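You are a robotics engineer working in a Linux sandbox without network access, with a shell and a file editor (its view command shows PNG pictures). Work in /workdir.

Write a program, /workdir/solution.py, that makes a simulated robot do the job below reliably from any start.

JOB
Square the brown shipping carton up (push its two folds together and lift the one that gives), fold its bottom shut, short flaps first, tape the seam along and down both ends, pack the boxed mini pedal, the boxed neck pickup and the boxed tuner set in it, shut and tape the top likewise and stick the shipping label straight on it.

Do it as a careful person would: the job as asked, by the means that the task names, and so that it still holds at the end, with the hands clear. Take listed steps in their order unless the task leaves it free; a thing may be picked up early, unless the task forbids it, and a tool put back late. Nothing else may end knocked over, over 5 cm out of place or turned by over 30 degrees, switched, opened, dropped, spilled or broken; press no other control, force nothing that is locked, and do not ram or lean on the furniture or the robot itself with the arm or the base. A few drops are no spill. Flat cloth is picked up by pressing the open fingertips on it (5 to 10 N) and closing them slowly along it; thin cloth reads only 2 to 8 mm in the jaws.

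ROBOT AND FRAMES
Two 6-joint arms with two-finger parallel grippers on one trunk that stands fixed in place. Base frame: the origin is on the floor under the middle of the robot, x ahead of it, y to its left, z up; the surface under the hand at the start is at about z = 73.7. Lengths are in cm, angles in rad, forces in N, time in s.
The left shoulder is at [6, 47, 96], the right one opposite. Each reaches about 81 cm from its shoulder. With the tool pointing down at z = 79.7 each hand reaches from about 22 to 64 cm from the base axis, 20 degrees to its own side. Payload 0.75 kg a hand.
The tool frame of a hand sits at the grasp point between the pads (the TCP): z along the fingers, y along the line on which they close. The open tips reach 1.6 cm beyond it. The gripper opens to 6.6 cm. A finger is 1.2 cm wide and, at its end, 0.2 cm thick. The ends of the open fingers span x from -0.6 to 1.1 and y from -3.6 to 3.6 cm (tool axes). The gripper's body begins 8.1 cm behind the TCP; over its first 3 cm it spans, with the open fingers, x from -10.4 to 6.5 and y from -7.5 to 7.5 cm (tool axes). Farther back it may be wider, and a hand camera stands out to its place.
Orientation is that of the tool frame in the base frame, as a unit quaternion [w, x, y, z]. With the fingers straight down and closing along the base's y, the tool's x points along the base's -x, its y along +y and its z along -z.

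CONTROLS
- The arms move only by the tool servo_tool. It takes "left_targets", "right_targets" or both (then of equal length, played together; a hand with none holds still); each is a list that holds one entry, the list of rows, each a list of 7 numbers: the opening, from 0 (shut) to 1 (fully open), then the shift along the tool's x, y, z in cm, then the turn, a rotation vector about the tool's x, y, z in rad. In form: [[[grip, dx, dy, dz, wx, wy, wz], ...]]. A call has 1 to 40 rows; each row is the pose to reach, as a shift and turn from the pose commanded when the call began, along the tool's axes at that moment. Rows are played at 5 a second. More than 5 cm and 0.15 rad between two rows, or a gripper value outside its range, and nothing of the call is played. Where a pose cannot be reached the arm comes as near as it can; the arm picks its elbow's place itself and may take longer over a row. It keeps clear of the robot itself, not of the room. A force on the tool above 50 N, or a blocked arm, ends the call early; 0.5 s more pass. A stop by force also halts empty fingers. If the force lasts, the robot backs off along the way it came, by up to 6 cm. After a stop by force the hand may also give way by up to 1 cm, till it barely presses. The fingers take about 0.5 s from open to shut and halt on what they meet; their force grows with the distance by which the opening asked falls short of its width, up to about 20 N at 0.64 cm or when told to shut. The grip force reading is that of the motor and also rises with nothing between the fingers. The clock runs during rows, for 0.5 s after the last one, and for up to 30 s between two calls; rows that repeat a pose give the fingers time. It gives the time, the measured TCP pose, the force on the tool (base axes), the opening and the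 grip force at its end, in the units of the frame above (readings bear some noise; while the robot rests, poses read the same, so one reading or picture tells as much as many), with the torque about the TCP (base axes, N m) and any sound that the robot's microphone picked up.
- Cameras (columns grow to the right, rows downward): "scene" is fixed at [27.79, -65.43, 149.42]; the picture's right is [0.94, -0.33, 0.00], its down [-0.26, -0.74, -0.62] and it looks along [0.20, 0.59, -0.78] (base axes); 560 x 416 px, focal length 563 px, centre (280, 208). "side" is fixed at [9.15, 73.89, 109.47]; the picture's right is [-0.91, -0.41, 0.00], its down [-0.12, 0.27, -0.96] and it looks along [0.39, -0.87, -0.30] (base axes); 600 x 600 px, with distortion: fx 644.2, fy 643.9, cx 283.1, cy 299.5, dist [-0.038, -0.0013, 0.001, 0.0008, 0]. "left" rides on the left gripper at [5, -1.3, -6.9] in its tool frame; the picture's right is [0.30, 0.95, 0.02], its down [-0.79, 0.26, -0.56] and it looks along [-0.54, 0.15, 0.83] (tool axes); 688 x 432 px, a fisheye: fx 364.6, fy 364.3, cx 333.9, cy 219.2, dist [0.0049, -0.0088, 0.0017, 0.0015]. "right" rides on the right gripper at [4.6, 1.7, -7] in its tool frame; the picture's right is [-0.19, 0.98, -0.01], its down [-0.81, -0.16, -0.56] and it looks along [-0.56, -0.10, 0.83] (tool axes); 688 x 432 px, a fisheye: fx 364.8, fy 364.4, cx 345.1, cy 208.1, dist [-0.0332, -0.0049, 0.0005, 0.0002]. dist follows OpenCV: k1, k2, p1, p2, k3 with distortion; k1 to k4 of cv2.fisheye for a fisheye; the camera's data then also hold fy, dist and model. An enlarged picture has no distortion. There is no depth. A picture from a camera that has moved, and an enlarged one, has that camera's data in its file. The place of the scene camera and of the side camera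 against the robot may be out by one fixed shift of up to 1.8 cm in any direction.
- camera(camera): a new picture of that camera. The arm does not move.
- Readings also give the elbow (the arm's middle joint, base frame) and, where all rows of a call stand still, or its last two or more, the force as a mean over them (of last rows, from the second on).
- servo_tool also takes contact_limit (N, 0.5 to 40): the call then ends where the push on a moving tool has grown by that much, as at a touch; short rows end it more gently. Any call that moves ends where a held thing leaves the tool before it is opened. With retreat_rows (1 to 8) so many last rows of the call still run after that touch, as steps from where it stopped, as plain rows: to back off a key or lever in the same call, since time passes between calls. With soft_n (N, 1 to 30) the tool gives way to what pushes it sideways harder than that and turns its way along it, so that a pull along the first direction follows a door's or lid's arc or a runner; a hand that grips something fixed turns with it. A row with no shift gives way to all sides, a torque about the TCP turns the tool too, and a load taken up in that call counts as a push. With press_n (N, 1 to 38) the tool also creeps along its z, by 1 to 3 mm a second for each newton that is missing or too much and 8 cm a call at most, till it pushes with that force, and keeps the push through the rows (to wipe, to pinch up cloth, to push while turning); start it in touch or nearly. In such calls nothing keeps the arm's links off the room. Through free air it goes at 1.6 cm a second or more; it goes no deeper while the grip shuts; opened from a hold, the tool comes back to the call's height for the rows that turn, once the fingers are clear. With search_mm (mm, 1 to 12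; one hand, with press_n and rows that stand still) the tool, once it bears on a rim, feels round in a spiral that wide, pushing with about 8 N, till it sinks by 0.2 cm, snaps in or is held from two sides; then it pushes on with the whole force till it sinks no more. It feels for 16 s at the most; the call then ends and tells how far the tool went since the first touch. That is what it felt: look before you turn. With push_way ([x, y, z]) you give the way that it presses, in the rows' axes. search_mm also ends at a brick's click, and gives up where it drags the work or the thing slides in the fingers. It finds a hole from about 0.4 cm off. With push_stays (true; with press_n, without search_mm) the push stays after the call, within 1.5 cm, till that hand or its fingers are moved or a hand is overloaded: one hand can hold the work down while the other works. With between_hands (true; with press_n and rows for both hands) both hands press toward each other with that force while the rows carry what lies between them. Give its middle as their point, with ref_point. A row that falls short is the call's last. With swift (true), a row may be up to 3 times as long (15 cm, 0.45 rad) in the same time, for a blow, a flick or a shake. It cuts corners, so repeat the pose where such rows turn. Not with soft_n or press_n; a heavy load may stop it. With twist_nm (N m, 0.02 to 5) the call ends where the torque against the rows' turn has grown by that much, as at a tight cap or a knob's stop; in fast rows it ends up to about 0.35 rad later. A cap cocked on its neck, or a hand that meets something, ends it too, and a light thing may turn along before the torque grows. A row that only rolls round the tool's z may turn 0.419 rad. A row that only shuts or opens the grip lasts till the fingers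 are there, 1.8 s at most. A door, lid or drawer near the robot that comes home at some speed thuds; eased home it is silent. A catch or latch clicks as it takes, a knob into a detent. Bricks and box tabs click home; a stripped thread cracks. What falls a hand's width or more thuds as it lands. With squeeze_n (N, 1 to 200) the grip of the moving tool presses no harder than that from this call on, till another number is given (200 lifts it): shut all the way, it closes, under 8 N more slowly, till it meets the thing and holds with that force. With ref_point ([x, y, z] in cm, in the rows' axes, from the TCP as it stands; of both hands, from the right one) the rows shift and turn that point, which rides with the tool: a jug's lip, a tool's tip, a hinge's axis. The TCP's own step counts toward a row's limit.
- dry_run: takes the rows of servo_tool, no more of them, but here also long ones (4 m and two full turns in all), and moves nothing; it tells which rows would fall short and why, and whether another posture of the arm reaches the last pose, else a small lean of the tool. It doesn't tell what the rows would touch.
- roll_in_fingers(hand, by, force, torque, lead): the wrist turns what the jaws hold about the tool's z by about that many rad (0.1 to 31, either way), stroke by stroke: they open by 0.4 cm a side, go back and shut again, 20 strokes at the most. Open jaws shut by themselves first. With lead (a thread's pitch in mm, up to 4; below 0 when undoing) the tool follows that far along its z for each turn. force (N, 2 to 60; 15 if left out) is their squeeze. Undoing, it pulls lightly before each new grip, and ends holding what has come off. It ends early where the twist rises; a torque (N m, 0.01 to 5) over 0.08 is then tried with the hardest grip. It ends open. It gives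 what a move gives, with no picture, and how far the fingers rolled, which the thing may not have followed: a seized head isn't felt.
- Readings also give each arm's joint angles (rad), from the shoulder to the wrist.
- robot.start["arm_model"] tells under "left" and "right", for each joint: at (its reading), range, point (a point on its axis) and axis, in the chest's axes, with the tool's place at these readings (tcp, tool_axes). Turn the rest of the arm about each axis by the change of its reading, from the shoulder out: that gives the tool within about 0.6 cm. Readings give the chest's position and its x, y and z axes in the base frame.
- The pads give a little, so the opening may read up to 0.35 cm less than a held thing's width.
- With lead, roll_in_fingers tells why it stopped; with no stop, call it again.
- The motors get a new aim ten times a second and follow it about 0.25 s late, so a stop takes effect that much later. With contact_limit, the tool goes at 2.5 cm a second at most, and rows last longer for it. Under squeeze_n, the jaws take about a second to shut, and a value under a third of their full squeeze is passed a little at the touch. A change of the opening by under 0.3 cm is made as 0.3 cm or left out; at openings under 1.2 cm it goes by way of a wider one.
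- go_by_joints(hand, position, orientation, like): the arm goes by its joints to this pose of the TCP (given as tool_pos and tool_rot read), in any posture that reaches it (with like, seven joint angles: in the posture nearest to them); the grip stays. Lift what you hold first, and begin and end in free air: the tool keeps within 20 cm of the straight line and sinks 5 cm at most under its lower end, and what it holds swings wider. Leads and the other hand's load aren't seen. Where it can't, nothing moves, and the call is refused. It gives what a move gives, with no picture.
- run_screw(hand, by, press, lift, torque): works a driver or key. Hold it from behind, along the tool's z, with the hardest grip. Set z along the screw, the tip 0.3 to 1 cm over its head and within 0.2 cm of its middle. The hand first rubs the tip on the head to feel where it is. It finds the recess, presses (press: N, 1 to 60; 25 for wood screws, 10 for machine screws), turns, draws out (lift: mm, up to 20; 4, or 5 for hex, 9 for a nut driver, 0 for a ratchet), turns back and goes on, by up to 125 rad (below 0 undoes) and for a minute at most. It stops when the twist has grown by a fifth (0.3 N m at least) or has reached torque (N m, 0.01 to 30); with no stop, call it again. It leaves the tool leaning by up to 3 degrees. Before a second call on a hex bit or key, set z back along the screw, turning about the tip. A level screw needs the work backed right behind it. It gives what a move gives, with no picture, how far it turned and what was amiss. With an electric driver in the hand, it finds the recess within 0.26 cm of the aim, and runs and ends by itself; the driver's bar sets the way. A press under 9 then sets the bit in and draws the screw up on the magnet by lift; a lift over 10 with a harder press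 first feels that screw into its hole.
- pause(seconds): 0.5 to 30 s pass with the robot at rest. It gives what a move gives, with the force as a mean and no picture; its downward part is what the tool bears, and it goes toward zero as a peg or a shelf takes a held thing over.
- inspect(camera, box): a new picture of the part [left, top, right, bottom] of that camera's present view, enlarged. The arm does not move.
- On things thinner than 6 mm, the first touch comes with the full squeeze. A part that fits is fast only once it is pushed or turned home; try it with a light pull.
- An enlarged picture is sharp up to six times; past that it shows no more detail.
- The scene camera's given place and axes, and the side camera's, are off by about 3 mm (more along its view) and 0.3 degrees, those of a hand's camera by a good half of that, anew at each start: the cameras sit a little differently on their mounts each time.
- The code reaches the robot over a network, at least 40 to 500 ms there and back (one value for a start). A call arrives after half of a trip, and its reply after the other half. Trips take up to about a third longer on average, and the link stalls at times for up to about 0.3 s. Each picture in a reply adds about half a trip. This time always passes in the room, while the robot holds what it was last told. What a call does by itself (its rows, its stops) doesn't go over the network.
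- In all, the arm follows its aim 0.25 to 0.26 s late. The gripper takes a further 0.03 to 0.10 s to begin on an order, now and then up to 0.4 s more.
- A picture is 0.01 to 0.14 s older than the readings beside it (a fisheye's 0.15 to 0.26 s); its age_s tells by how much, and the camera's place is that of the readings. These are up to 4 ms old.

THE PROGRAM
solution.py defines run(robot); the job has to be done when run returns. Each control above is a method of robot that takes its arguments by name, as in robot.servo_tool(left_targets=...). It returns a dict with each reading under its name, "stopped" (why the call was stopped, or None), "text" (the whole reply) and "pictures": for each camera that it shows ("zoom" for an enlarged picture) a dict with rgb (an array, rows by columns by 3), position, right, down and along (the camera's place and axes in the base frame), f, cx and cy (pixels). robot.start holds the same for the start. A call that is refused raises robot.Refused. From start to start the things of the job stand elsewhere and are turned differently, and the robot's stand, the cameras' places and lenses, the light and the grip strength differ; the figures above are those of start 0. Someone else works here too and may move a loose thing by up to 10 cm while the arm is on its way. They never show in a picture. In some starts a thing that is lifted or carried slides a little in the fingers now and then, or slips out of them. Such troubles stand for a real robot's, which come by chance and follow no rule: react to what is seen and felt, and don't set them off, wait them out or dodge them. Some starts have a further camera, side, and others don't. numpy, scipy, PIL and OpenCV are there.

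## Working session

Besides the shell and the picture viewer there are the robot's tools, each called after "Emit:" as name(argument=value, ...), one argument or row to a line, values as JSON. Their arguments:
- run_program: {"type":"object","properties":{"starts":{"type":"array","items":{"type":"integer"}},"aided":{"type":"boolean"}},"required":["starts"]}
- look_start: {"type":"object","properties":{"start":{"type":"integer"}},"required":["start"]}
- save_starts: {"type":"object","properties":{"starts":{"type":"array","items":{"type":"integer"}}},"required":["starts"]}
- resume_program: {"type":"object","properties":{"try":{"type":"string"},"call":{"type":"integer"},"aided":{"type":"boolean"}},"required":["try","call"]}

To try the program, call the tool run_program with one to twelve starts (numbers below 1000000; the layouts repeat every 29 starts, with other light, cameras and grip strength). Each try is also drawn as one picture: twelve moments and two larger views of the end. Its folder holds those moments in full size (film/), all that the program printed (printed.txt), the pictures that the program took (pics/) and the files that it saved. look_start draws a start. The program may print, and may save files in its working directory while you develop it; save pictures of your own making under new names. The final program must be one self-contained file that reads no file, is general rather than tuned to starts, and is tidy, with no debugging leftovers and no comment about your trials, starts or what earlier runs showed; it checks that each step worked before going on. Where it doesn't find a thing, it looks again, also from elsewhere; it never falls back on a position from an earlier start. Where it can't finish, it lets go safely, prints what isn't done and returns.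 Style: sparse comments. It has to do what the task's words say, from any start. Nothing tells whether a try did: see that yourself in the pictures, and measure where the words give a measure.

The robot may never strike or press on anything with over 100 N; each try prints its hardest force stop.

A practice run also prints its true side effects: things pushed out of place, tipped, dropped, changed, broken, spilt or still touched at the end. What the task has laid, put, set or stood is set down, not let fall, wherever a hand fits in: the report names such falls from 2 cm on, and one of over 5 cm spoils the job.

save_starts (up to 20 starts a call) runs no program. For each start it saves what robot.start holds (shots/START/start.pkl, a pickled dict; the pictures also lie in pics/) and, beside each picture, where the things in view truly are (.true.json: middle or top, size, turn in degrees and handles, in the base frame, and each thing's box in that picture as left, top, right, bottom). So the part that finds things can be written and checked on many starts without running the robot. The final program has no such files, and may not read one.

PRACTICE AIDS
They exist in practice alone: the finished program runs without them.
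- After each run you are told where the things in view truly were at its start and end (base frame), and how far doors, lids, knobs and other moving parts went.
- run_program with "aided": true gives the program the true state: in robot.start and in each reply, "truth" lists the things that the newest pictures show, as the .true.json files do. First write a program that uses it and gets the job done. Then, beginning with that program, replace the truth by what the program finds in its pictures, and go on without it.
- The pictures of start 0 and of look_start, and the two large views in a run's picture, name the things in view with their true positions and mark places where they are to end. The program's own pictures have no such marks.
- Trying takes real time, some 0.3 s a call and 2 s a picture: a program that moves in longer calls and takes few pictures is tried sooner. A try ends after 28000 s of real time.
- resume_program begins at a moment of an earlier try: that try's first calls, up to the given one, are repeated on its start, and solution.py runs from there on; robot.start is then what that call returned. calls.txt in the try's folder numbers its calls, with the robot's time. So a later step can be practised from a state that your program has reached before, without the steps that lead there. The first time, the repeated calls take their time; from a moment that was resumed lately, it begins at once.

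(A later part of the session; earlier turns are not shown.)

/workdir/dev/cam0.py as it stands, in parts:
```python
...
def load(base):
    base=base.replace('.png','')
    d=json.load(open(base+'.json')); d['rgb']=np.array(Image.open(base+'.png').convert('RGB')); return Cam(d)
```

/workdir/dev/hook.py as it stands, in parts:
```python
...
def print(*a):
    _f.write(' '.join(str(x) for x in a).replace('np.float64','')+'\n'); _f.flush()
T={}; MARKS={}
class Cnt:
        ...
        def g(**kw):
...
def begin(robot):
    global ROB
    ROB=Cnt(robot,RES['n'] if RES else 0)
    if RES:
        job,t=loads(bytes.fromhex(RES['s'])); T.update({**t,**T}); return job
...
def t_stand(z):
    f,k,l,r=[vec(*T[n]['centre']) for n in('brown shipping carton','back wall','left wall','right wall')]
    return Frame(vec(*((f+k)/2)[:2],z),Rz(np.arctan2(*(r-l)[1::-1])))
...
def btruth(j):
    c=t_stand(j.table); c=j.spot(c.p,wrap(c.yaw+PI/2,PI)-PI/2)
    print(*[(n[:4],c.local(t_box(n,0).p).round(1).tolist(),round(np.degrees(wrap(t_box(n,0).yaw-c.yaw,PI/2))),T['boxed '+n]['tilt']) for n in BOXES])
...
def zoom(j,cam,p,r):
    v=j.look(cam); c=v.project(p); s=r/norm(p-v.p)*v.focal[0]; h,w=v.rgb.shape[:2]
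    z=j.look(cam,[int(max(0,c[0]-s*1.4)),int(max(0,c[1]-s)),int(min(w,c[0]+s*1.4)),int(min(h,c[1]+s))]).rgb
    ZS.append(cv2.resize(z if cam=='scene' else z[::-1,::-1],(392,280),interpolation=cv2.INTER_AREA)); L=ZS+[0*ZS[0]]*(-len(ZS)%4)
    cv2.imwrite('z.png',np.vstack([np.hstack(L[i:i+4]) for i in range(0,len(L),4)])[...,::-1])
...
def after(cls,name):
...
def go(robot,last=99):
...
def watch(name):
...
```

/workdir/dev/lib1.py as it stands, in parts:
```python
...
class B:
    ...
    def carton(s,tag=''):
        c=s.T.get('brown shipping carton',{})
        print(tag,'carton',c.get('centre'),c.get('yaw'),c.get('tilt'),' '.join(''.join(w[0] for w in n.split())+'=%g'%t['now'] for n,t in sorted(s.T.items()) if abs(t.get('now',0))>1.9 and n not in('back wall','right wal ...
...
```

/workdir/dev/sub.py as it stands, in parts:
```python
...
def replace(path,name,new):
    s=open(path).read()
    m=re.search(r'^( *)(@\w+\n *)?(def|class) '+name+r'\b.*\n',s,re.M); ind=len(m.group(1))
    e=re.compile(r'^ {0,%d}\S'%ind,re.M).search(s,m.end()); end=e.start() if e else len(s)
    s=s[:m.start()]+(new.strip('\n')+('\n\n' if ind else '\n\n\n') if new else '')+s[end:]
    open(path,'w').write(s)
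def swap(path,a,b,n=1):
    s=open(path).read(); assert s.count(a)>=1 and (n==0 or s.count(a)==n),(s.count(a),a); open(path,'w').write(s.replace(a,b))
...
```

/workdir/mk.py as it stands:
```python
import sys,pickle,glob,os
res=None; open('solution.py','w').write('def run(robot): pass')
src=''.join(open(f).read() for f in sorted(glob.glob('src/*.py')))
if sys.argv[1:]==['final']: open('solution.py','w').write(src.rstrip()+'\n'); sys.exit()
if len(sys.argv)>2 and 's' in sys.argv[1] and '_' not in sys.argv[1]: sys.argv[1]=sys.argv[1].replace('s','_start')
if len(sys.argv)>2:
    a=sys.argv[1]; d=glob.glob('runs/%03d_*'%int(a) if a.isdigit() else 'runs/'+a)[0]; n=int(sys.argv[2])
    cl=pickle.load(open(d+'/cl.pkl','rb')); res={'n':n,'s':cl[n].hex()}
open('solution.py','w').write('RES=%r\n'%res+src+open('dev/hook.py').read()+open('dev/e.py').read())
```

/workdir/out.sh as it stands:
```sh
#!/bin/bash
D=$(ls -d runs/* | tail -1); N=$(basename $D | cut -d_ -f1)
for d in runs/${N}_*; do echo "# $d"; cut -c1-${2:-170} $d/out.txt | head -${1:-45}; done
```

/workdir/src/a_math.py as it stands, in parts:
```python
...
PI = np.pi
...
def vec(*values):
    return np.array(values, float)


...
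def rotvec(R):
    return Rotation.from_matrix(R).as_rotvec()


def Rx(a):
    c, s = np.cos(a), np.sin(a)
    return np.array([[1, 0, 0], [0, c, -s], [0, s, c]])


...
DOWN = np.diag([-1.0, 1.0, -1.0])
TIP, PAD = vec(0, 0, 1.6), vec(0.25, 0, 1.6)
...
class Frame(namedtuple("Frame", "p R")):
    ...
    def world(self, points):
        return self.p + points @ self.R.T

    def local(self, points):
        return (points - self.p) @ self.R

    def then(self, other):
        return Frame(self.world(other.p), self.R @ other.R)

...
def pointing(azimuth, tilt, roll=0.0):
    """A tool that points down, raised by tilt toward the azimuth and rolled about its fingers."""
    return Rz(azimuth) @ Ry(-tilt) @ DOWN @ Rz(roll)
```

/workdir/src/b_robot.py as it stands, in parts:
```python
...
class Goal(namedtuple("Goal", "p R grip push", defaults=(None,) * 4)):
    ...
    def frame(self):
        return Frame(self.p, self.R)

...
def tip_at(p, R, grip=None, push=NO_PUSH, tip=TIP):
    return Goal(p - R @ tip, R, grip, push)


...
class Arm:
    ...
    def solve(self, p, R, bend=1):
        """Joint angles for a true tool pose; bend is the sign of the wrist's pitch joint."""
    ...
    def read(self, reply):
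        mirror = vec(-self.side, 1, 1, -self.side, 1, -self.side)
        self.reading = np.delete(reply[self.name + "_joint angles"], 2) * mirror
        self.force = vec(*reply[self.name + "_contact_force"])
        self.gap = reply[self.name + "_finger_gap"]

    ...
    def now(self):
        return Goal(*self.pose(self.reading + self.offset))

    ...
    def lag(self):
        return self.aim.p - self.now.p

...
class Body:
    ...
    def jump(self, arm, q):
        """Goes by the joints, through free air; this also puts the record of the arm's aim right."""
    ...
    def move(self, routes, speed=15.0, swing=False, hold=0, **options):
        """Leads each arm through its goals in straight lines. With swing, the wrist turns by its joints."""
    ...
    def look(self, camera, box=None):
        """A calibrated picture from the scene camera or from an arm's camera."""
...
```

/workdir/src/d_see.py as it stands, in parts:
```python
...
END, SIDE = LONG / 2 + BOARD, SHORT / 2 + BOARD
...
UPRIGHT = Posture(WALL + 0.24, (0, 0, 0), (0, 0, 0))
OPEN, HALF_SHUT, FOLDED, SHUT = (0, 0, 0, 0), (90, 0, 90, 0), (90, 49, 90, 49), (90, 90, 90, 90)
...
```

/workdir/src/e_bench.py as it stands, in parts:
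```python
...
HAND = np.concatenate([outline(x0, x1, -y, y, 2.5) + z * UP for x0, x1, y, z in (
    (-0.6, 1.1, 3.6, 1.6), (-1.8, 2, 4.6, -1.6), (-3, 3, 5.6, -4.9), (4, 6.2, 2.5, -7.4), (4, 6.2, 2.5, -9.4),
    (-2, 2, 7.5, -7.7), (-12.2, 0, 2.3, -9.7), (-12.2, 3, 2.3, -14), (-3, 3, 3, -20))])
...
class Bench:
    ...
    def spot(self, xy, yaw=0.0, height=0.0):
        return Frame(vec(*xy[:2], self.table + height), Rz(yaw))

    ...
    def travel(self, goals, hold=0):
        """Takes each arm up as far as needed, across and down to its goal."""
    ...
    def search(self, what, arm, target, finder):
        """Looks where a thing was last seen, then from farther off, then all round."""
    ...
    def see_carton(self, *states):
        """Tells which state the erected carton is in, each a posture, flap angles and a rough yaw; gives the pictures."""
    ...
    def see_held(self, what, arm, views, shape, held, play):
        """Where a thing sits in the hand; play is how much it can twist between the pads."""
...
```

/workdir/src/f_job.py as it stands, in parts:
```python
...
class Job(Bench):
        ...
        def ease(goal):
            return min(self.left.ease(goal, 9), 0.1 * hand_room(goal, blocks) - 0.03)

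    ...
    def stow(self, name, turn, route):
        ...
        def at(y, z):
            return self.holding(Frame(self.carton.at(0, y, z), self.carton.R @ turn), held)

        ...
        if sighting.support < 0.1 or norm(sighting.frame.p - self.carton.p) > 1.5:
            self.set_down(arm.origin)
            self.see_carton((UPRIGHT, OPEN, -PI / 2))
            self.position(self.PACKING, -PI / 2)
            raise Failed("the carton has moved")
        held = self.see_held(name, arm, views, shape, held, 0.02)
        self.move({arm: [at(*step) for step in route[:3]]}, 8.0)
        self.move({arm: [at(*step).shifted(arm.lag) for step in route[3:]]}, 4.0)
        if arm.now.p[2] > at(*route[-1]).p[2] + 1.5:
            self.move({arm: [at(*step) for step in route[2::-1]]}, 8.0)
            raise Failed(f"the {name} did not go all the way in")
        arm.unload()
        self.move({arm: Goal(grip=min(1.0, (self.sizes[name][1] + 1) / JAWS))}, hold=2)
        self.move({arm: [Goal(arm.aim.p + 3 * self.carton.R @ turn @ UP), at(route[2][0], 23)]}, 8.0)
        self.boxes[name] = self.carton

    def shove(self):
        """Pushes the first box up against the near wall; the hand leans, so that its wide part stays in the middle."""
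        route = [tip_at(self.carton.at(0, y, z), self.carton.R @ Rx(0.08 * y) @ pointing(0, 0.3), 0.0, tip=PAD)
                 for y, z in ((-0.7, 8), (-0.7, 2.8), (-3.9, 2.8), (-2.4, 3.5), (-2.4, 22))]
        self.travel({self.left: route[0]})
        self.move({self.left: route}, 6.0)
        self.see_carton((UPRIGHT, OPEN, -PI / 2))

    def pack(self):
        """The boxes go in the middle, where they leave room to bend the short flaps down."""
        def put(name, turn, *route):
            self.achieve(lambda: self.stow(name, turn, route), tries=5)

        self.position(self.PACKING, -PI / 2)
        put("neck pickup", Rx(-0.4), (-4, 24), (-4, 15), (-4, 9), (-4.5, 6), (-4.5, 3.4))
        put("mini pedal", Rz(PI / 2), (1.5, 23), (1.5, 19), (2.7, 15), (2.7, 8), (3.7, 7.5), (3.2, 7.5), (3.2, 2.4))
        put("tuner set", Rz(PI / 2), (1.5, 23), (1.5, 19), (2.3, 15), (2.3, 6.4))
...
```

```bash
cd /workdir && cat src/d_see.py
```

```text
# ---------------------------------------------------------------- shapes and how they are found

LONG, SHORT, WALL, FLAP, BOARD = 24.0, 17.0, 10.1, 8.55, 0.36
END, SIDE = LONG / 2 + BOARD, SHORT / 2 + BOARD
BOXES = {"mini pedal": vec(10.8, 5.5, 4.2), "neck pickup": vec(10.0, 5.2, 3.6), "tuner set": vec(11.2, 5.0, 3.8)}
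BOX_TINTS = {"mini pedal": "orange", "neck pickup": "blue", "tuner set": "green"}
LABEL, FEEDER = vec(11.4, 7.6, 0), vec(10.6, 12, 7.5)
ROLL, ROLLER, ROLLER_RADIUS, HANDLE = vec(3.6, 0.86), vec(14.0, -5.22, 0), 1.25, vec(-5.3, -1.87, -1.0)


class Shape(namedtuple("Shape", "lines panels")):
    """Edges, each with its two ends, and the parallelograms that can hide them, each with its four corners."""

    def placed(self, frame):
        return Shape(frame.world(self.lines), frame.world(self.panels))

    def points(self, slide=0.0):
        shares = (np.arange(10) + 0.5 + slide)[:, None, None] / 10
        return (self.lines[:, 0] + shares * (self.lines[:, 1] - self.lines[:, 0])).reshape(-1, 3)

    def hides(self, points, eye):
        corner, a, b = self.panels[:, 0], self.panels[:, 1] - self.panels[:, 0], self.panels[:, 3] - self.panels[:, 0]
        axes = np.linalg.inv(np.stack([a, b, np.cross(a, b)], 1))
        start, end = (eye - corner)[:, None] @ axes, (points + 0.4 * unit(eye - points) - corner[:, None]) @ axes
        share = start[..., 2:] / (start[..., 2:] - end[..., 2:] + 1e-12)
        crossing = np.concatenate([(start + share * (end - start))[..., :2], share], -1)
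        return ((crossing > 0) & (crossing < 1)).all(-1).any(0)


def ring(corners):
    return np.stack([corners, np.roll(corners, -1, -2)], -2).reshape(-1, 2, 3)


def bare(lines):
    return Shape(np.array(lines, float), np.zeros((0, 4, 3)))


def panelled(*panels):
    return Shape(ring(np.array(panels, float)), np.array(panels, float))


def rectangle(x0, x1, y0, y1, z=0.0):
    return np.array([(x1, y0, z), (x1, y1, z), (x0, y1, z), (x0, y0, z)], float)


def circle(x, y, z, radius, sides=14):
    return np.array([vec(x, y, z) + Rz(a) @ X * radius * (1 + 3.3 / sides**2) for a in np.arange(sides) * 2 * PI / sides])


def sides(foot, height):
    return [(a, b, b + height * UP, a + height * UP) for a, b in ring(foot)]


def block(foot, height):
    return panelled(foot, foot + height * UP, *sides(foot, height))


def joined(*shapes):
    return Shape(*map(np.concatenate, zip(*shapes)))


def box_shape(size):
    return block(rectangle(-0.5, 0.5, -0.5, 0.5, -0.5) * size, size[2])


def carton_shape(rim, skew, flaps):
    """Walls up to the rim, and flaps folded in by so many degrees: the far, the left, the near and the right one."""
    foot = rectangle(0.08 - END, END - 0.08, 0.08 - SIDE, SIDE - 0.08)
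    foot = foot * (1, np.cos(skew), 0) + np.outer(foot[:, 1], X) * np.sin(skew)
    walls, leaves = [], []
    for (a, b), hinge, angle in zip(ring(foot), (rim - BOARD, rim) * 2, rad(flaps)):
        c, d, along = b + hinge * UP, a + hinge * UP, unit(b - a)
        flap = FLAP * np.cos(angle) * UP + (FLAP + BOARD / 2) * np.sin(angle) * vec(-along[1], along[0], 0)
        walls.append((a, b, c, d))
        leaves.append((d + 0.3 * along, c - 0.3 * along, c - 0.3 * along + flap, d + 0.3 * along + flap))
    return panelled(*walls, *leaves)


def gun_shape():
    plate = np.c_[[(-4, -3.4), (-4, 2.35), (6.6, 2.35), (14.2, -4.5), (13.6, -5.35)], [-2.95] * 5]
    strip = sides(vec((8.3, 3.45, -2.4), (12.85, -5.5, -2.4)), 4.8)[0]
    rims = [circle(*ROLL, z, radius) for z in (-2.4, 2.4) for radius in (5.42, 3.7)]
    lines = [ring(corners) for corners in rims + [plate, circle(*ROLLER[:2], 2.55, ROLLER_RADIUS, 6)]]
    panels = ([(a, b, c, a + c - b) for a, b, c in (plate[:3], plate[2:])] + [rectangle(-2, 9, -4, 0, -2.95)]
              + sides(circle(*ROLL, -2.4, 5.1), 4.8) + [circle(*ROLL, z, 5, 12)[k::3] for k in range(3) for z in (-2.4, 2.4)])
    return joined(Shape(np.concatenate(lines), np.array(panels)), panelled(strip),
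                  block(rectangle(-15.25, -2.4, -2.8, -0.95, -1.8), 3.15))


def drooping_label():
    left, right = (vec(*[(x, y, -0.02 * max(x + 4.5, 0)**2) for x in np.linspace(-5.7, 5.7, 4)]) for y in (3.8, -3.8))
    return bare(ring(np.r_[left, right[::-1]]))


class Posture(namedtuple("Posture", "rim shift turn")):
    """How the erected carton rests on the bench."""

    def shape(self, frame, skew, flaps):
        return carton_shape(self.rim, skew, flaps).placed(frame.then(Frame(vec(*self.shift), rot(self.turn))))


LYING = Posture(FLAP + WALL, (-FLAP - WALL / 2, 0, SIDE), (2 * PI / 27**0.5,) * 3)
INVERTED = Posture(FLAP + WALL, (0, 0, 0), (0, 0, 0))
ON_END = Posture(WALL + 0.24, (0, 0, END), (0, PI / 2, 0))
UPRIGHT = Posture(WALL + 0.24, (0, 0, 0), (0, 0, 0))
OPEN, HALF_SHUT, FOLDED, SHUT = (0, 0, 0, 0), (90, 0, 90, 0), (90, 49, 90, 49), (90, 90, 90, 90)

GUN_SHAPE = gun_shape()
FLAT_SHAPE = panelled(*[[(13.6, -5.1, 1.3), (13.6, y, z), (-13.6, y, z), (-13.6, -5.1, 1.3)]
                        for y, z in ((-29.15, 1.15), (12.15, 0.55))])
EDGE_SHAPE = bare([[(0, y, 0), (0, y + 20, 0)] for y in range(-50, 50, 20)])
TAPE_SHAPE = bare(ring(rectangle(-END, END, -2.4, 2.4))[1::2])
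LABEL_SHAPE = panelled(rectangle(-0.5, 0.5, -0.5, 0.5) * LABEL)
FEEDER_SHAPE = joined(LABEL_SHAPE, block(rectangle(-2.1, 8.5, -6, 6, -0.1), -FEEDER[2]))


def matcher(views, shape, blur):
    """A function that tells how well the shape's points, moved a little, lie on edges in the pictures."""
    points, ahead, terms = shape.points(), shape.points(0.1), []
    stride = np.clip(0.25 * blur // norm(ahead - points), 1, 10)
    used = np.flatnonzero(np.arange(len(points)) // len(shape.lines) % stride == stride // 2)
    for view in views:
        seen = used[view.shows(points[used]) & ~shape.hides(points[used], view.p)]
        if len(seen):
            along = 10 * stride[seen, None] * (view.project(ahead[seen]) - view.project(points[seen]))
            octave = int(np.clip(np.log2(blur * view.focal[0] / norm(points[seen] - view.p).mean()), 0, 4))
            terms.append((view, seen, octave, np.arctan2(along[:, 1], along[:, 0]) % PI * 12 / PI, norm(along)))
    total = 100 * (60 + sum(term[-1].sum() for term in terms))

    def score(moved):
        gathered = np.zeros(moved.shape[:-2])
        for view, seen, octave, direction, length in terms:
            pixels = view.project(moved[..., seen, :]) / 2**octave
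            where = np.broadcast_arrays(pixels[..., 1], pixels[..., 0], direction)
            gathered = gathered + map_coordinates(view.edges(octave), where, float, order=1) @ length
        return gathered / total

    return score


def support(views, shape, blur=0.2):
    return matcher(views, shape, blur)(shape.points())


def evidence(views, shape):
    """The support of a shape, which counts for less if no picture shows most of it."""
    return support(views, shape) * min(1, max(view.shows(shape.points()).mean() for view in views) / 0.6)


def refine(views, model, start, spread, blurs=(0.8, 0.4, 0.2, 0.1)):
    """Moves the model's values, each of which may be out by about its spread, till its edges fit best."""
    x, spread = np.zeros(len(start)), vec(*spread)
    for blur in blurs:
        score = matcher(views, model(start + x * spread), blur)
        x = blur * minimize(lambda u: 0.003 * blur**2 * u @ u - score(model(start + blur * u * spread).points()),
                            x / blur, method="L-BFGS-B", bounds=[(u - 2.5, u + 2.5) for u in x / blur],
                            options={"eps": 0.03, "maxiter": 12, "maxls": 5, "ftol": 1e-4}).x
    return start + x * spread


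def locate(views, model, starts, spread, reach, rate=evidence):
    """Slides the model by its first two values from each start; gives the best fit and its support."""
    def square(steps):
        return level_grid(steps, steps, 0.0).reshape(-1, 3)[:, :2]

    half = reach / np.ceil(reach / 6.5)
    shifts, slides, found = square(np.arange(-half, half + 0.4, 0.8)), np.eye(len(spread))[:2], []
    for start in [s + tile @ slides for tile in square(np.arange(half - reach, reach, 2 * half)) for s in starts]:
        shape = model(start)
        ways = np.array([model(start + slide).lines[0, 0] - shape.lines[0, 0] for slide in slides])
        scores = matcher(views, shape, 0.9)(shape.points() + (shifts @ ways)[:, None])
        found.append((scores.max(), start + shifts[scores.argmax()] @ slides))
    found.sort(key=lambda entry: -entry[0])
    fits = [refine(views, model, values, spread) for _, values in found[:3] + [(0, starts[len(starts) // 2])]]
    return max(((values, rate(views, model(values))) for values in fits), key=lambda fit: fit[1])


def patches(views, z):
    """Where, at a height, most of the one-colour pictures show that colour."""
    grid = level_grid(np.arange(16, 82, 0.5), np.arange(-70, 62, 0.5), z)
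    samples = [view.sample(grid, view.rgb[..., 0]) for view in views]
    votes = sum((image > 150) & shown for image, shown in samples) / (1.0 + sum(shown for _, shown in samples))
    votes = cv2.GaussianBlur(votes, (0, 0), 4) - cv2.GaussianBlur(votes, (0, 0), 12)
    places = []
    while len(places) < 4 and votes.max() > 0.08:
        places.append(grid[np.unravel_index(votes.argmax(), votes.shape)])
        votes[norm(grid - places[-1]) < 8] = 0
    return places


Sighting = namedtuple("Sighting", "support frame details", defaults=(0.0, None, None))


def best(sightings):
    return max(sightings, key=lambda sighting: sighting.support, default=Sighting())


def level(values):
    return Frame(values[:3], Rz(values[3]))


def find(views, shape, near, reach, turn, slack=0.3, hints=()):
    """A rigid, level shape within a reach and a turn of a frame; slack is how far its height may be out."""
    def model(values):
        return shape.placed(level(values))

    step = 1.1 / norm(shape.lines[..., :2]).mean()
    starts = [np.r_[near.p, near.yaw + angle] for angle in np.arange(-turn, turn + step, step)]
    values, hinted = locate([*views, *hints], model, starts, (1, 1, slack, step), reach)
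    values = refine(views, model, values, (1, 1, slack, step), (0.2, 0.1))
    return Sighting(min(evidence(views, model(values)), 1.3 * hinted), level(values))


def track(views, shape, frame, blurs=(0.4, 0.2, 0.1)):
    """A rigid, level shape that is still about where it was."""
    frame = level(refine(views, lambda values: shape.placed(level(values)), np.r_[frame.p, frame.yaw],
                         (0.7, 0.7, 0.3, 0.06), blurs))
    return Sighting(support(views, shape.placed(frame)), frame)


def find_tinted(views, shape, tint, z, reach, turn, slack):
    hints = [view.only(tint) for view in views]
    return best(find(views, shape, Frame(p, np.eye(3)), reach, turn, slack, hints) for p in patches(hints, z))


def find_box(views, name, table, slack=0.3):
    """A box on its broad or on its narrow side; the details are its size as it lies."""
    found = [find_tinted(views, box_shape(size), BOX_TINTS[name], table + size[2] / 2, 3.2, PI / 2, slack)
             ._replace(details=size) for size in (BOXES[name], BOXES[name][[0, 2, 1]])]
    return found[int(found[1].support > 1.3 * found[0].support)]


def find_gun(views, table, slack=0.3):
    return find_tinted(views, GUN_SHAPE, "red", table + 3, 6.4, PI, slack)


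def find_held(views, shape, tool, held, play):
    """A thing between the pads, where it can slide and pivot; gives its frame in the tool's axes."""
    def shifted(values):
        return Frame(values[[0, 2, 1]], rot(values[3:])).then(held)

    values, fit = locate(views, lambda values: shape.placed(tool.then(shifted(values))),
                         [vec(0, 0, 0, 0, pitch, 0) for pitch in np.arange(-0.42, 0.43, 0.07)],
                         (1, 1, 8 * play, play, 0.1, play), 2.4, support)
    return Sighting(fit, shifted(values))


def find_carton(views, posture, flaps, near, reach):
    """The erected carton in one posture; the details are that, its skew and the angles of its flaps."""
    def model(values, lines=slice(None)):
        shape = posture.shape(level(np.insert(values, 2, near.p[2])), values[3], np.r_[values[4:], flaps][:4])
        return shape._replace(lines=shape.lines[lines])

    spread = (1, 1, 0.08, 0.08)
    starts = [vec(*near.p[:2], near.yaw + angle, 0) for angle in np.arange(-1.5, 1.6, 0.1)]
    values = locate(views, model, starts, spread, reach)[0]
    values = np.r_[refine(views, lambda v: model(v, slice(16)), values, spread, (0.4, 0.2)), flaps]
    if min(flaps) < 90:
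        for k in (1, 3, 0, 2):
            tried = [np.r_[values[:4 + k], angle, values[5 + k:]] for angle in np.arange(-40, 120, 2.5)]
            values = max(tried, key=lambda v: support(views, model(v, slice(17 + 4 * k, 20 + 4 * k)), 0.3)
                         - abs(v[4 + k] - flaps[k]) / 1000)
        values = refine(views, model, values, spread + (7,) * 4, (0.2, 0.1))
    return Sighting(evidence(views, model(values)), level(np.insert(values, 2, near.p[2])), (posture, values[3], values[4:]))


def tape_leg(view, edge):
    """How far the tape, which is more orange than the card, reaches down an end wall from the middle of its edge."""
    grid = level_grid(np.arange(-1, -7, -0.1), np.arange(-5, 5.05, 0.1), 0.0)[..., ::-1]
    warmth = np.log(view.sample(edge.world(grid))[0] + 8.0) @ (1, 0, -1)
    across = abs(grid[0, :, 1])
    covered = warmth[:, across < 1.3].mean(1) - warmth[:, across > 3.4].mean(1) > 0.1
    return 1 + 0.1 * np.argmin(np.r_[covered, False])


def clutter(views, table):
    """Points on the left where the pictures do not show bare bench."""
    grid = level_grid(np.arange(16, 66, 0.125), np.arange(6, 60, 0.125), table + 0.2)
    samples = [view.sample(grid, np.log(view.balanced() + 0.03)) for view in views]
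    usual = np.median(np.concatenate([image[shown & (grid[..., 0] > 32)] for image, shown in samples]), 0)
    votes = 0
    for image, shown in samples:
        change = cv2.blur(image, (3, 3)) - usual
        light = change.mean(2)
        thin = cv2.morphologyEx(light, cv2.MORPH_BLACKHAT, np.ones((11, 11)))
        odd = (change.std(2) > 0.13) | (light < -0.7) | (thin > 0.25)
        votes = votes + shown * (cv2.dilate(np.uint8(odd), np.ones((5, 5))) - 0.55)
    return grid[::4, ::4][votes[::4, ::4] >= 0]
```

```bash
cd /workdir && ls runs | tail -3; cat runs/103*/out.txt | cut -c1-170 | head -60
```

```text
101_start6
102_start4
103_start4
 see up 328 [0.22] [38.  -3.2] -1.57 [-0.  0. -0.  0.] -1.9 ([0, 1, 0, -1], '[-0.   0.3  0. ] 0.1')
 w stow 333
 see 334 neck pickup [0.49, 0.23] [46. 18. 75.] -0.2 [ 0.2  0.3 -0.1] -0.6
 w stow 335
 confirm [0.52] [-0.  0. -0.] 0.5
 w stow 337
 w stow 338
 w stow 339
 w stow 340
 held [0.75] [-0.1  0.  -0. ] [ 0.   -0.01  0.  ]
 w stow 342
 w stow 343
 held [0.68, 0.2] [0.1 0.  0. ] [ 0. -0.  0.]
 w stow 346
 w stow 347
 w stow 348
 w stow 349
 w stow 350
 w stow 351
 see 352 mini pedal [0.49, 0.27] [33. 20. 75.] -1.1 [ 0.1  0.3 -0. ] -0.2
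 w stow 353
('mini', [-23.0, -5.0, 2.1], 25, 0) ('neck', [0.2, -4.9, 2.5], -1, 0) ('tune', [-37.1, 3.3, 1.9], 23, 0)
 w stow 354 [ 0.6 -0.3  8.4] [-0.4  0.4 -0.3] 0.0 [ 0.3 -0.1  0. ]
 w stow 358
 w stow 359
 w stow 360
 w stow 363
 see up 365 [0.2] [36.6 -2.9] -1.52 [ 0.  0. -0.  0.] -1.9 ([0, 0, 0, -1], '[-0.   0.4  0. ] 0.0')
 w stow 366
 confirm [0.49] [ 0.  -0.1 -0. ] -0.6
 w stow 368
 w stow 369
 w stow 370
 w stow 371
 held [0.68] [-0.   0.  -0.1] [-0.   -0.01 -0.  ]
 w stow 373
 w stow 374
 held [0.54, 0.21] [-0.  0. -0.] [ 0.   -0.01  0.  ]
('mini', [0.1, 2.6, 15.5], 0, 1) ('neck', [0.1, -5.0, 2.5], -1, 0) ('tune', [-36.7, 5.7, 1.9], 21, 0)
 w stow 377 [ 0.2  2.  15.1] [ 0.1  0.1 -0.5] 5.41 [ 0.4 -0.   0. ]
('mini', [0.3, 2.7, 4.3], -1, 22) ('neck', [0.4, -5.4, 2.5], 1, 0) ('tune', [-37.1, 5.0, 1.9], 21, 0)
 w stow 381 [0.9 2.9 3.3] [-0.2  0.9 -1.9] 5.45 [0.8 0.7 0. ]
 w stow 385
 w stow 386
 w stow 387
 see 388 tuner set [0.54, 0.29] [41. 34. 75.] 0.4 [ 0.1  0.4 -0. ] 0.4
 w stow 389
 confirm [0.44] [ 0.2 -0.   0. ] -0.1
 w stow 391
 w stow 392
 w stow 393
 w stow 394
 held [0.67] [ 0.  0. -0.] [ 0.    0.01 -0.  ]
 w stow 396
 w stow 397
 held [0.53, 0.21] [-0.1  0.1  0. ] [-0.   -0.01 -0.01]
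('mini', [-0.1, 2.7, 4.4], 0, 22) ('neck', [0.4, -5.5, 2.5], 1, 0) ('tune', [-0.1, 1.6, 15.6], -1, 1)
 w stow 400 [ 0.3  2.  14.8] [ 0.   0.2 -0.5] 4.94 [0.8 0.7 0. ]
('mini', [-0.2, 2.6, 4.3], 1, 22) ('neck', [0.4, -5.5, 2.5], 1, 0) ('tune', [-0.1, 2.6, 8.6], -1, 22)
 w stow 404 [0.4 3.  7.3] [-0.9  0.4 -2.2] 4.96 [0.8 0.7 0. ]
```

```bash
cd /workdir && cat dev/sub.py && python3 - <<'E'
import json,glob,collections
S=collections.defaultdict(set)
for f in glob.glob('shots/*/pics/*scene.true.json'):
    for t in json.load(open(f))['things']:
        if 'boxed' in t['name']: S[t['name']].add(tuple(t['size']))
print(dict(S))
exec(open('dev/sub.py').read())
replace(J,'shove','''    def shove(self):
        """Pushes the first box up against the near wall, which the right hand backs from outside."""
        def inside(y, z, force=0.0):
            R = self.carton.R @ Rx(0.08 * y) @ pointing(0, 0.3)
            return tip_at(self.carton.at(0, y, z), R, 0.0, -force * self.carton.R[:, 1], PAD)

        def outside(gap, force=0.0):
            R = self.carton.R @ pointing(2.15, 1.1)
            return tip_at(self.carton.at(0, -SIDE - gap, 6), R, 0.0, force * self.carton.R[:, 1])

        left, right = self.arms
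        self.travel({left: inside(-0.7, 8), right: outside(2.5)})
        self.move({left: [inside(-0.7, 2.8), inside(-1.8, 2.8), inside(-3.5, 2.8, 3), inside(-2.4, 3.5), inside(-2.4, 22)],
                   right: [outside(1), outside(0.3), outside(0, 3), outside(2.5)]}, 6.0)
        self.see_carton((UPRIGHT, OPEN, -PI / 2))
''')
swap(J,'''        if arm.now.p[2] > at(*route[-1]).p[2] + 1.5:
''','''        seated = arm.now.frame.then(self.see_held(name, arm, [self.look(arm)], shape, held, 0.02))
        if self.carton.local(seated.p)[2] > route[-1][1] + 1:
''')
E
cat > dev/e.py <<'E'
MAXFAIL=2
@watch('shove')
def _(j,*r):
    j.look(j.left); btruth(j); zoom(j,'scene',j.carton.at(0,-4,12),22); return [j.carton.local(a.tip).round(1) for a in j.arms],[a.lag.round(1) for a in j.arms],j.carton.local(t_stand(j.table).p).round(1)
@after(Job,'stow')
def _(j,r,*a): j.look(j.left); btruth(j)
@after(Job,'see_held')
def _(j,r,w,a,*b): print('   in carton',j.carton.local(a.now.frame.then(r).p).round(1))
def run(robot): go(robot,6)
E
python3 mk.py 101s4 316
```

```text
import re,sys
def replace(path,name,new):
    s=open(path).read()
    m=re.search(r'^( *)(@\w+\n *)?(def|class) '+name+r'\b.*\n',s,re.M); ind=len(m.group(1))
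    e=re.compile(r'^ {0,%d}\S'%ind,re.M).search(s,m.end()); end=e.start() if e else len(s)
    s=s[:m.start()]+(new.strip('\n')+('\n\n' if ind else '\n\n\n') if new else '')+s[end:]
    open(path,'w').write(s)
def swap(path,a,b,n=1):
    s=open(path).read(); assert s.count(a)>=1 and (n==0 or s.count(a)==n),(s.count(a),a); open(path,'w').write(s.replace(a,b))
J='src/f_job.py'; B='src/b_robot.py'; C='src/c_view.py'; D='src/d_see.py'; H='dev/hook.py'; A='src/a_math.py'
N='src/e_bench.py'
{'boxed mini pedal': {(10.8, 5.5, 4.2)}, 'boxed neck pickup': {(10.0, 5.2, 3.6)}, 'boxed tuner set': {(11.2, 5.0, 3.8)}}
```

Emit:
resume_program(
  try="101_start4",
  call=316,
  aided=true,
)

```text
start 4: the program ran to its end; ended at 784 s after 102 calls; force stops 0; side effects: none; picture: runs/104_start4/film.png
truly, at the start (base frame, cm): brown shipping carton middle [40.8, -17.7, 73.3], turned -92.0 degrees; boxed mini pedal middle [40.5, 7.2, 75.2], turned 84.0 degrees; brown shipping carton inside top [36.3, -17.6, 82.0], turned -92.0 degrees; boxed neck pickup middle [48.1, 7.7, 74.9], turned 80.0 degrees; boxed tuner set middle [31.6, 3.6, 75.0], turned -103.0 degrees; shipping label middle [59.3, 8.2, 80.6], turned -78.0 degrees; brown shipping carton left wall middle [40.9, -14.2, 74.0], turned to 2.0 degrees (shut 90.0, open 0.0); brown shipping carton left bottom flap middle [31.9, -13.9, 74.0], turned to 0.0 degrees (shut 90.0, open 0.0); brown shipping carton front bottom flap middle [31.4, -17.4, 73.3], turned to 0.0 degrees (shut 90.0, open 0.0); brown shipping carton back wall middle [40.1, -34.7, 74.3], turned to 178.0 degrees (shut 90.0, open 0.0); brown shipping carton back bottom flap middle [30.7, -34.3, 74.3], turned to 0.0 degrees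 (shut 90.0, open 0.0); power lead middle [42.1, 26.2, 73.4]; brown shipping carton left top flap middle [49.9, -14.6, 74.0], turned to 0.0 degrees (shut 90.0, open 0.0); brown shipping carton front top flap middle [50.1, -18.1, 73.3], turned to 0.0 degrees (shut 90.0, open 0.0); brown shipping carton right wall middle [40.0, -38.2, 73.6], turned to 2.0 degrees (shut 90.0, open 0.0); brown shipping carton right bottom flap middle [31.0, -37.9, 73.6], turned to -0.0 degrees (shut 90.0, open 0.0)
truly, at the end (base frame, cm): brown shipping carton middle [29.0, -3.9, 78.3], turned 91.0 degrees; boxed mini pedal middle [32.6, 19.5, 75.2], turned -64.0 degrees; brown shipping carton inside top [37.7, -3.8, 73.9], turned 91.0 degrees; boxed neck pickup middle [32.9, -3.6, 75.6], turned 89.0 degrees; boxed tuner set middle [40.7, 33.7, 75.0], turned 24.0 degrees; shipping label middle [59.3, 8.2, 80.6], turned -78.0 degrees; brown shipping carton front top flap middle [29.0, -3.9, 87.7], turned to -0.7 degrees (shut 90.0, open 0.0); brown shipping carton back top flap middle [46.3, -3.0, 87.7], turned to 0.7 degrees (shut 90.0, open 0.0); brown shipping carton back wall middle [46.4, -3.0, 78.3], turned to 92.2 degrees (shut 90.0, open 0.0); brown shipping carton right top flap middle [37.5, 8.7, 87.3], turned to -0.0 degrees (shut 90.0, open 0.0); brown shipping carton left top flap middle [37.9, -15.6, 87.3], turned to 0.0 degrees (shut 90.0, open 0.0); brown shipping carton front bottom flap middle [33.3, -3.8, 73.3], turned to 90.1 degrees (shut 90.0, open 0.0); brown shipping carton back bottom flap middle [42.1, -3.1, 73.3], turned to 90.2 degrees (shut 90.0, open 0.0); brown shipping carton right wall middle [37.5, 8.7, 78.3], turned to 87.8 degrees (shut 90.0, open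 0.0); brown shipping carton right bottom flap middle [37.7, 4.4, 73.7], turned to 89.9 degrees (shut 90.0, open 0.0); brown shipping carton left wall middle [37.9, -15.6, 78.3], turned to 87.8 degrees (shut 90.0, open 0.0)
truly, parts that move: brown shipping carton left wall turns from 90 (shut) to 0 (open) degrees: 2 at the start, 2 to 87.8 on the way, 87.8 at the end; brown shipping carton left bottom flap turns from 90 (shut) to 0 (open) degrees: 0 at the start, 0 to 89.9 on the way, 89.9 at the end; brown shipping carton front bottom flap turns from 90 (shut) to 0 (open) degrees: 0 at the start, 0 to 90.1 on the way, 90.1 at the end; brown shipping carton back wall turns from 90 (shut) to 0 (open) degrees: 178 at the start, 92.2 to 178 on the way, 92.2 at the end; brown shipping carton back bottom flap turns from 90 (shut) to 0 (open) degrees: 0 at the start, 0 to 90.2 on the way, 90.2 at the end; brown shipping carton left top flap turns from 90 (shut) to 0 (open) degrees: 0 at the start, 0 to 0 on the way, 0 at the end; brown shipping carton front top flap turns from 90 (shut) to 0 (open) degrees: 0 at the start, -0.7 to 0.5 on the way, -0.7 at the end; brown shipping carton right wall turns from 90 (shut) to 0 (open) degrees: 2 at the start, 2 to 87.8 on the way, 87.8 at the end
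```

```bash
cd /workdir && ./out.sh 70 220; cp $(ls -d runs/* | tail -1)/z.png m.png
```

```text
# runs/104_start4
 see up 328 [0.22] [38.  -3.3] -1.57 [ 0. -0. -1. -1.] -2.4 ([0, 1, 0, -1], '[-0.   0.2  0. ] -0.0')
 see 330 neck pickup [0.49, 0.2] [46. 18. 75.] -0.2 [ 0.2  0.3 -0.1] -0.4
 confirm [0.52] [-0.   0.   0.1] 0.2
 held [0.76] [-0.1  0.   0.1] [ 0.   -0.01  0.  ]
   in carton [-21.4   8.    8.8]
 held [0.69, 0.21] [-0.1 -0.  -0.1] [-0. -0. -0.]
   in carton [-0.1 -4.2 24.6]
 held [0.57] [-0.   0.1  0. ] [0. 0. 0.]
   in carton [-0.  -4.5  3.3]
('mini', [-23.0, -4.7, 2.1], 25, 0) ('neck', [0.1, -4.8, 2.5], -2, 0) ('tune', [-37.1, 3.6, 1.9], 23, 0)
 see 350 mini pedal [0.49, 0.26] [33. 20. 75.] -1.1 [ 0.2  0.3 -0.1] -0.3
('mini', [-23.0, -4.7, 2.1], 25, 0) ('neck', [0.1, -4.8, 2.5], -2, 0) ('tune', [-37.1, 3.6, 1.9], 23, 0)
 w shove 351 [array([-26. ,  -7.7,  21.9]), array([17.5, -8.7, 39.6])] [array([ 0. ,  0.1, -0.1]), array([-0.1, -0. ,  0.1])] [ 0.2 -0.3  0. ]
  ! 355 ["right hand out of reach, approached as far as the arm can: row 22 (row 22: the arm would meet the robot's body; short by 2.6 cm and 0.0 rad)"]
('mini', [-23.0, -4.7, 2.1], 25, 0) ('neck', [0.1, -4.8, 2.5], -2, 0) ('tune', [-37.1, 3.6, 1.9], 23, 0)
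 w shove 357 [array([ 0.4, -0.7, 11.4]), array([  0.1, -11.2,  12.1])] [array([-0.1,  0. ,  0. ]), array([0., 0., 0.])] [ 0.2 -0.3  0. ]
('mini', [-23.0, -4.7, 2.1], 25, 0) ('neck', [0.1, -4.8, 2.5], -2, 0) ('tune', [-37.1, 3.6, 1.9], 23, 0)
 w shove 361 [array([ 0.3, -0.7, 20.9]), array([  0.2, -11.3,  22.2])] [array([-0.1, -0. ,  1. ]), array([0. , 0.1, 0.2])] [ 0.2 -0.3  0. ]
  ! 365 ["right hand out of reach, approached as far as the arm can: row 5 (row 5: the arm would meet the robot's body; short by 2.5 cm and 0.017 rad)"]
('mini', [-23.0, -4.7, 2.1], 25, 0) ('neck', [0.1, -4.8, 2.5], -2, 0) ('tune', [-37.1, 3.6, 1.9], 23, 0)
 w shove 367 [array([ 0.2, -0.7, 10.9]), array([  0.3, -11.1,  12.1])] [array([-0. , -0.1,  0.1]), array([0., 0., 0.])] [ 0.2 -0.3  0. ]
Setback: an arm was held up on its way
   at 370 [] l lag=[-0.  -0.1  0.1] F=[-4.  7. -2.] r lag=[0. 0. 0.] F=[-2. -3.  0.] [0.0, 0.0]
 see 374 mini pedal [0.5, 0.24] [33. 20. 75.] -1.1 [ 0.1  0.3 -0.1] -0.2
('mini', [-23.0, -4.7, 2.1], 25, 0) ('neck', [0.1, -4.8, 2.5], -2, 0) ('tune', [-37.1, 3.6, 1.9], 23, 0)
 w shove 375 [array([-26.1,  -8. ,  21.7]), array([  1.6, -13.4,  22.3])] [array([ 0.1, -0.2,  0.2]), array([-0. , -0.1,  0.1])] [ 0.2 -0.3  0. ]
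  ! 379 ["right hand out of reach, approached as far as the arm can: row 15 (row 15: the arm would meet the robot's body; short by 2.8 cm and 0.017 rad)"]
('mini', [-23.0, -4.7, 2.1], 25, 0) ('neck', [0.1, -4.8, 2.5], -2, 0) ('tune', [-37.1, 3.6, 1.9], 23, 0)
 w shove 381 [array([ 0.2, -0.6, 11. ]), array([  0.1, -11.6,  12.3])] [array([-0.1, -0. ,  0. ]), array([0., 0., 0.])] [ 0.2 -0.3  0. ]
('mini', [-23.0, -4.7, 2.1], 25, 0) ('neck', [0.1, -4.8, 2.5], -2, 0) ('tune', [-37.1, 3.6, 1.9], 23, 0)
 w shove 385 [array([ 0.2, -0.6, 21.7]), array([ -0.2, -11.6,  22.6])] [array([-0.1,  0.1,  0.3]), array([ 0. , -0.3, -0.2])] [ 0.2 -0.3  0. ]
  ! 389 ["right hand out of reach, approached as far as the arm can: row 5 (row 5: the arm would meet the robot's body; short by 2.4 cm and 0.017 rad)"]
('mini', [-23.0, -4.7, 2.1], 25, 0) ('neck', [0.1, -4.8, 2.5], -2, 0) ('tune', [-37.1, 3.6, 1.9], 23, 0)
 w shove 391 [array([ 0.1, -0.8, 11.2]), array([  0.4, -11.5,  12. ])] [array([ 0. , -0.1,  0.1]), array([0., 0., 0.])] [ 0.2 -0.3  0. ]
Setback: an arm was held up on its way
   at 394 [] l lag=[ 0.  -0.1  0.1] F=[-6. 10. -2.] r lag=[0. 0. 0.] F=[1. 0. 1.] [0.0, 0.0]
 see 398 mini pedal [0.46, 0.23] [33. 20. 75.] -1.1 [ 0.1  0.3 -0.1] -0.2
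('mini', [-23.0, -4.7, 2.1], 25, 0) ('neck', [0.1, -4.8, 2.5], -2, 0) ('tune', [-37.1, 3.6, 1.9], 23, 0)
 w shove 399 [array([-26.1,  -8. ,  21.8]), array([  1.9, -13.9,  22.6])] [array([ 0. , -0.2,  0.1]), array([ 0.1,  0.1, -0.2])] [ 0.2 -0.3  0. ]
  ! 403 ["right hand out of reach, approached as far as the arm can: row 15 (row 15: the arm would meet the robot's body; short by 2.8 cm and 0.017 rad)"]
('mini', [-23.0, -4.7, 2.1], 25, 0) ('neck', [0.1, -4.8, 2.5], -2, 0) ('tune', [-37.1, 3.6, 1.9], 23, 0)
 w shove 405 [array([-0.1, -0.6, 11.1]), array([  0.2, -11.3,  12.1])] [array([-0. , -0.1,  0.1]), array([0., 0., 0.])] [ 0.2 -0.3  0. ]
('mini', [-23.0, -4.7, 2.1], 25, 0) ('neck', [0.1, -4.8, 2.5], -2, 0) ('tune', [-37.1, 3.6, 1.9], 23, 0)
 w shove 409 [array([ 0.2, -0.6, 21.4]), array([ -0. , -11.3,  22.3])] [array([-0. ,  0.2,  0.5]), array([ 0.1, -0.2,  0.1])] [ 0.2 -0.3  0. ]
  ! 413 ["right hand out of reach, approached as far as the arm can: row 5 (row 5: the arm would meet the robot's body; short by 2.3 cm and 0.017 rad)"]
('mini', [-23.0, -4.7, 2.1], 25, 0) ('neck', [0.1, -4.8, 2.5], -2, 0) ('tune', [-37.1, 3.6, 1.9], 23, 0)
 w shove 415 [array([ 0.2, -0.5, 10.8]), array([  0. , -11.5,  12.2])] [array([-0.1, -0. ,  0.1]), array([0., 0., 0.])] [ 0.2 -0.3  0. ]
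Setback: an arm was held up on its way
   at 418 [] l lag=[-0.1 -0.   0.1] F=[ 1. -1. -2.] r lag=[0. 0. 0.] F=[-1. -1.  0.] [0.0, 0.0]
  self.withdraw()
    ~~~~~~~~~~~~~^^
  File "solution.py", line 1960, in withdraw
    def withdraw(j): record(j,'fail',LAST[-4:]); print('   at',ROB.n,sup(3),ef(j.body),[a.gap for a in j.arms]); FAILS.append(1); assert len(FAILS)<=MAXFAIL; _wd(j)
                                                                                                                                         ^^^^^^^^^^^^^^^^^^^
AssertionError
```

View /workdir/m.png

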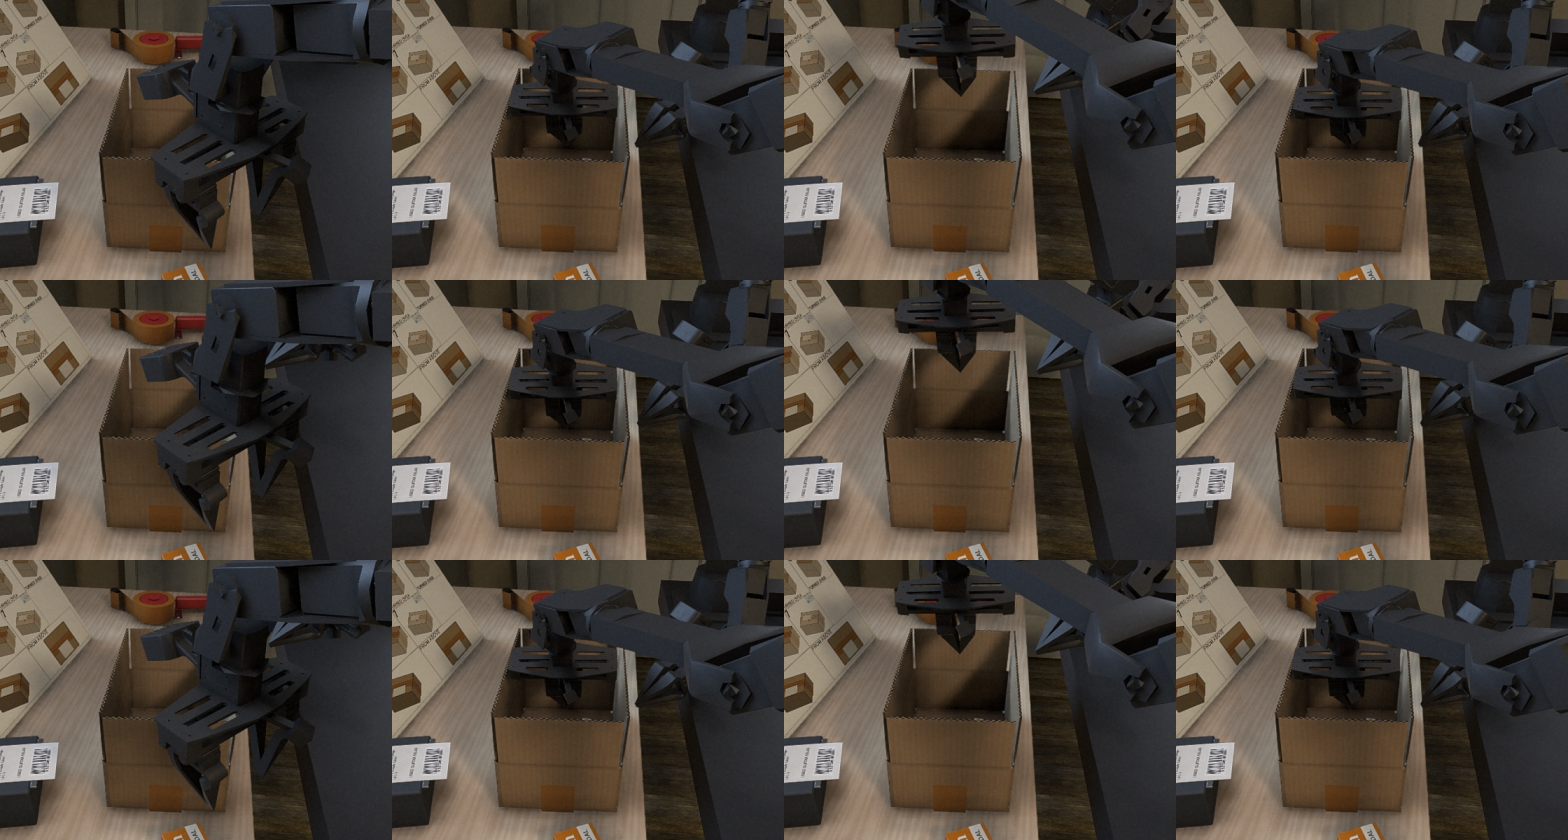

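```bash
cd /workdir && cat > dev/e.py <<'E'
import re
def run(robot):
    begin(robot); j=Job(ROB); a=j.right; j.table=74
    j.body.jump(j.left,j.left.solve(vec(30,40,105),DOWN))
    j.body.jump(a,a.solve(vec(29,-3,100),pointing(.6,.8)))
    wall=[(j.spot((38,-3)),vec(2*SIDE,2*END,19))]
    for az,tilt,roll in product((0,.3,.6,.9,1.2),(.6,.75,.9,1.05,1.2),(0,.8,-.8,1.57,-1.57,2.4,-2.4,3.1)):
        R=pointing(az,tilt,roll); g=tip_at(vec(28.9,-3,83),R,0.)
        pts=g.frame.world(HAND[HAND[:,2]<-2]); room=(np.abs(wall[0][0].local(pts))-wall[0][1]*(.5,.5,1)).max(1).min()
        if room<.7 or a.ease(g,10)<.05: continue
        p0,R0=a.sent; rows=[np.r_[0,(tip_at(vec(28.2,-3,74+z),R).p-p0)@R0,rotvec(R0.T@R)].tolist() for z in np.arange(20,1,-.5)]
        t=robot.dry_run(right_targets=[rows])['text']; m=re.search(r'row[s]? (\d+)',t)
        print(az,tilt,roll,'room',round(room,1),'ease',round(a.ease(g,10),2),'z',m and 20-.5*(int(m.group(1))-1),'body' in t, '' if m else t[:80])
E
python3 mk.py
```

```text
(no output)
```

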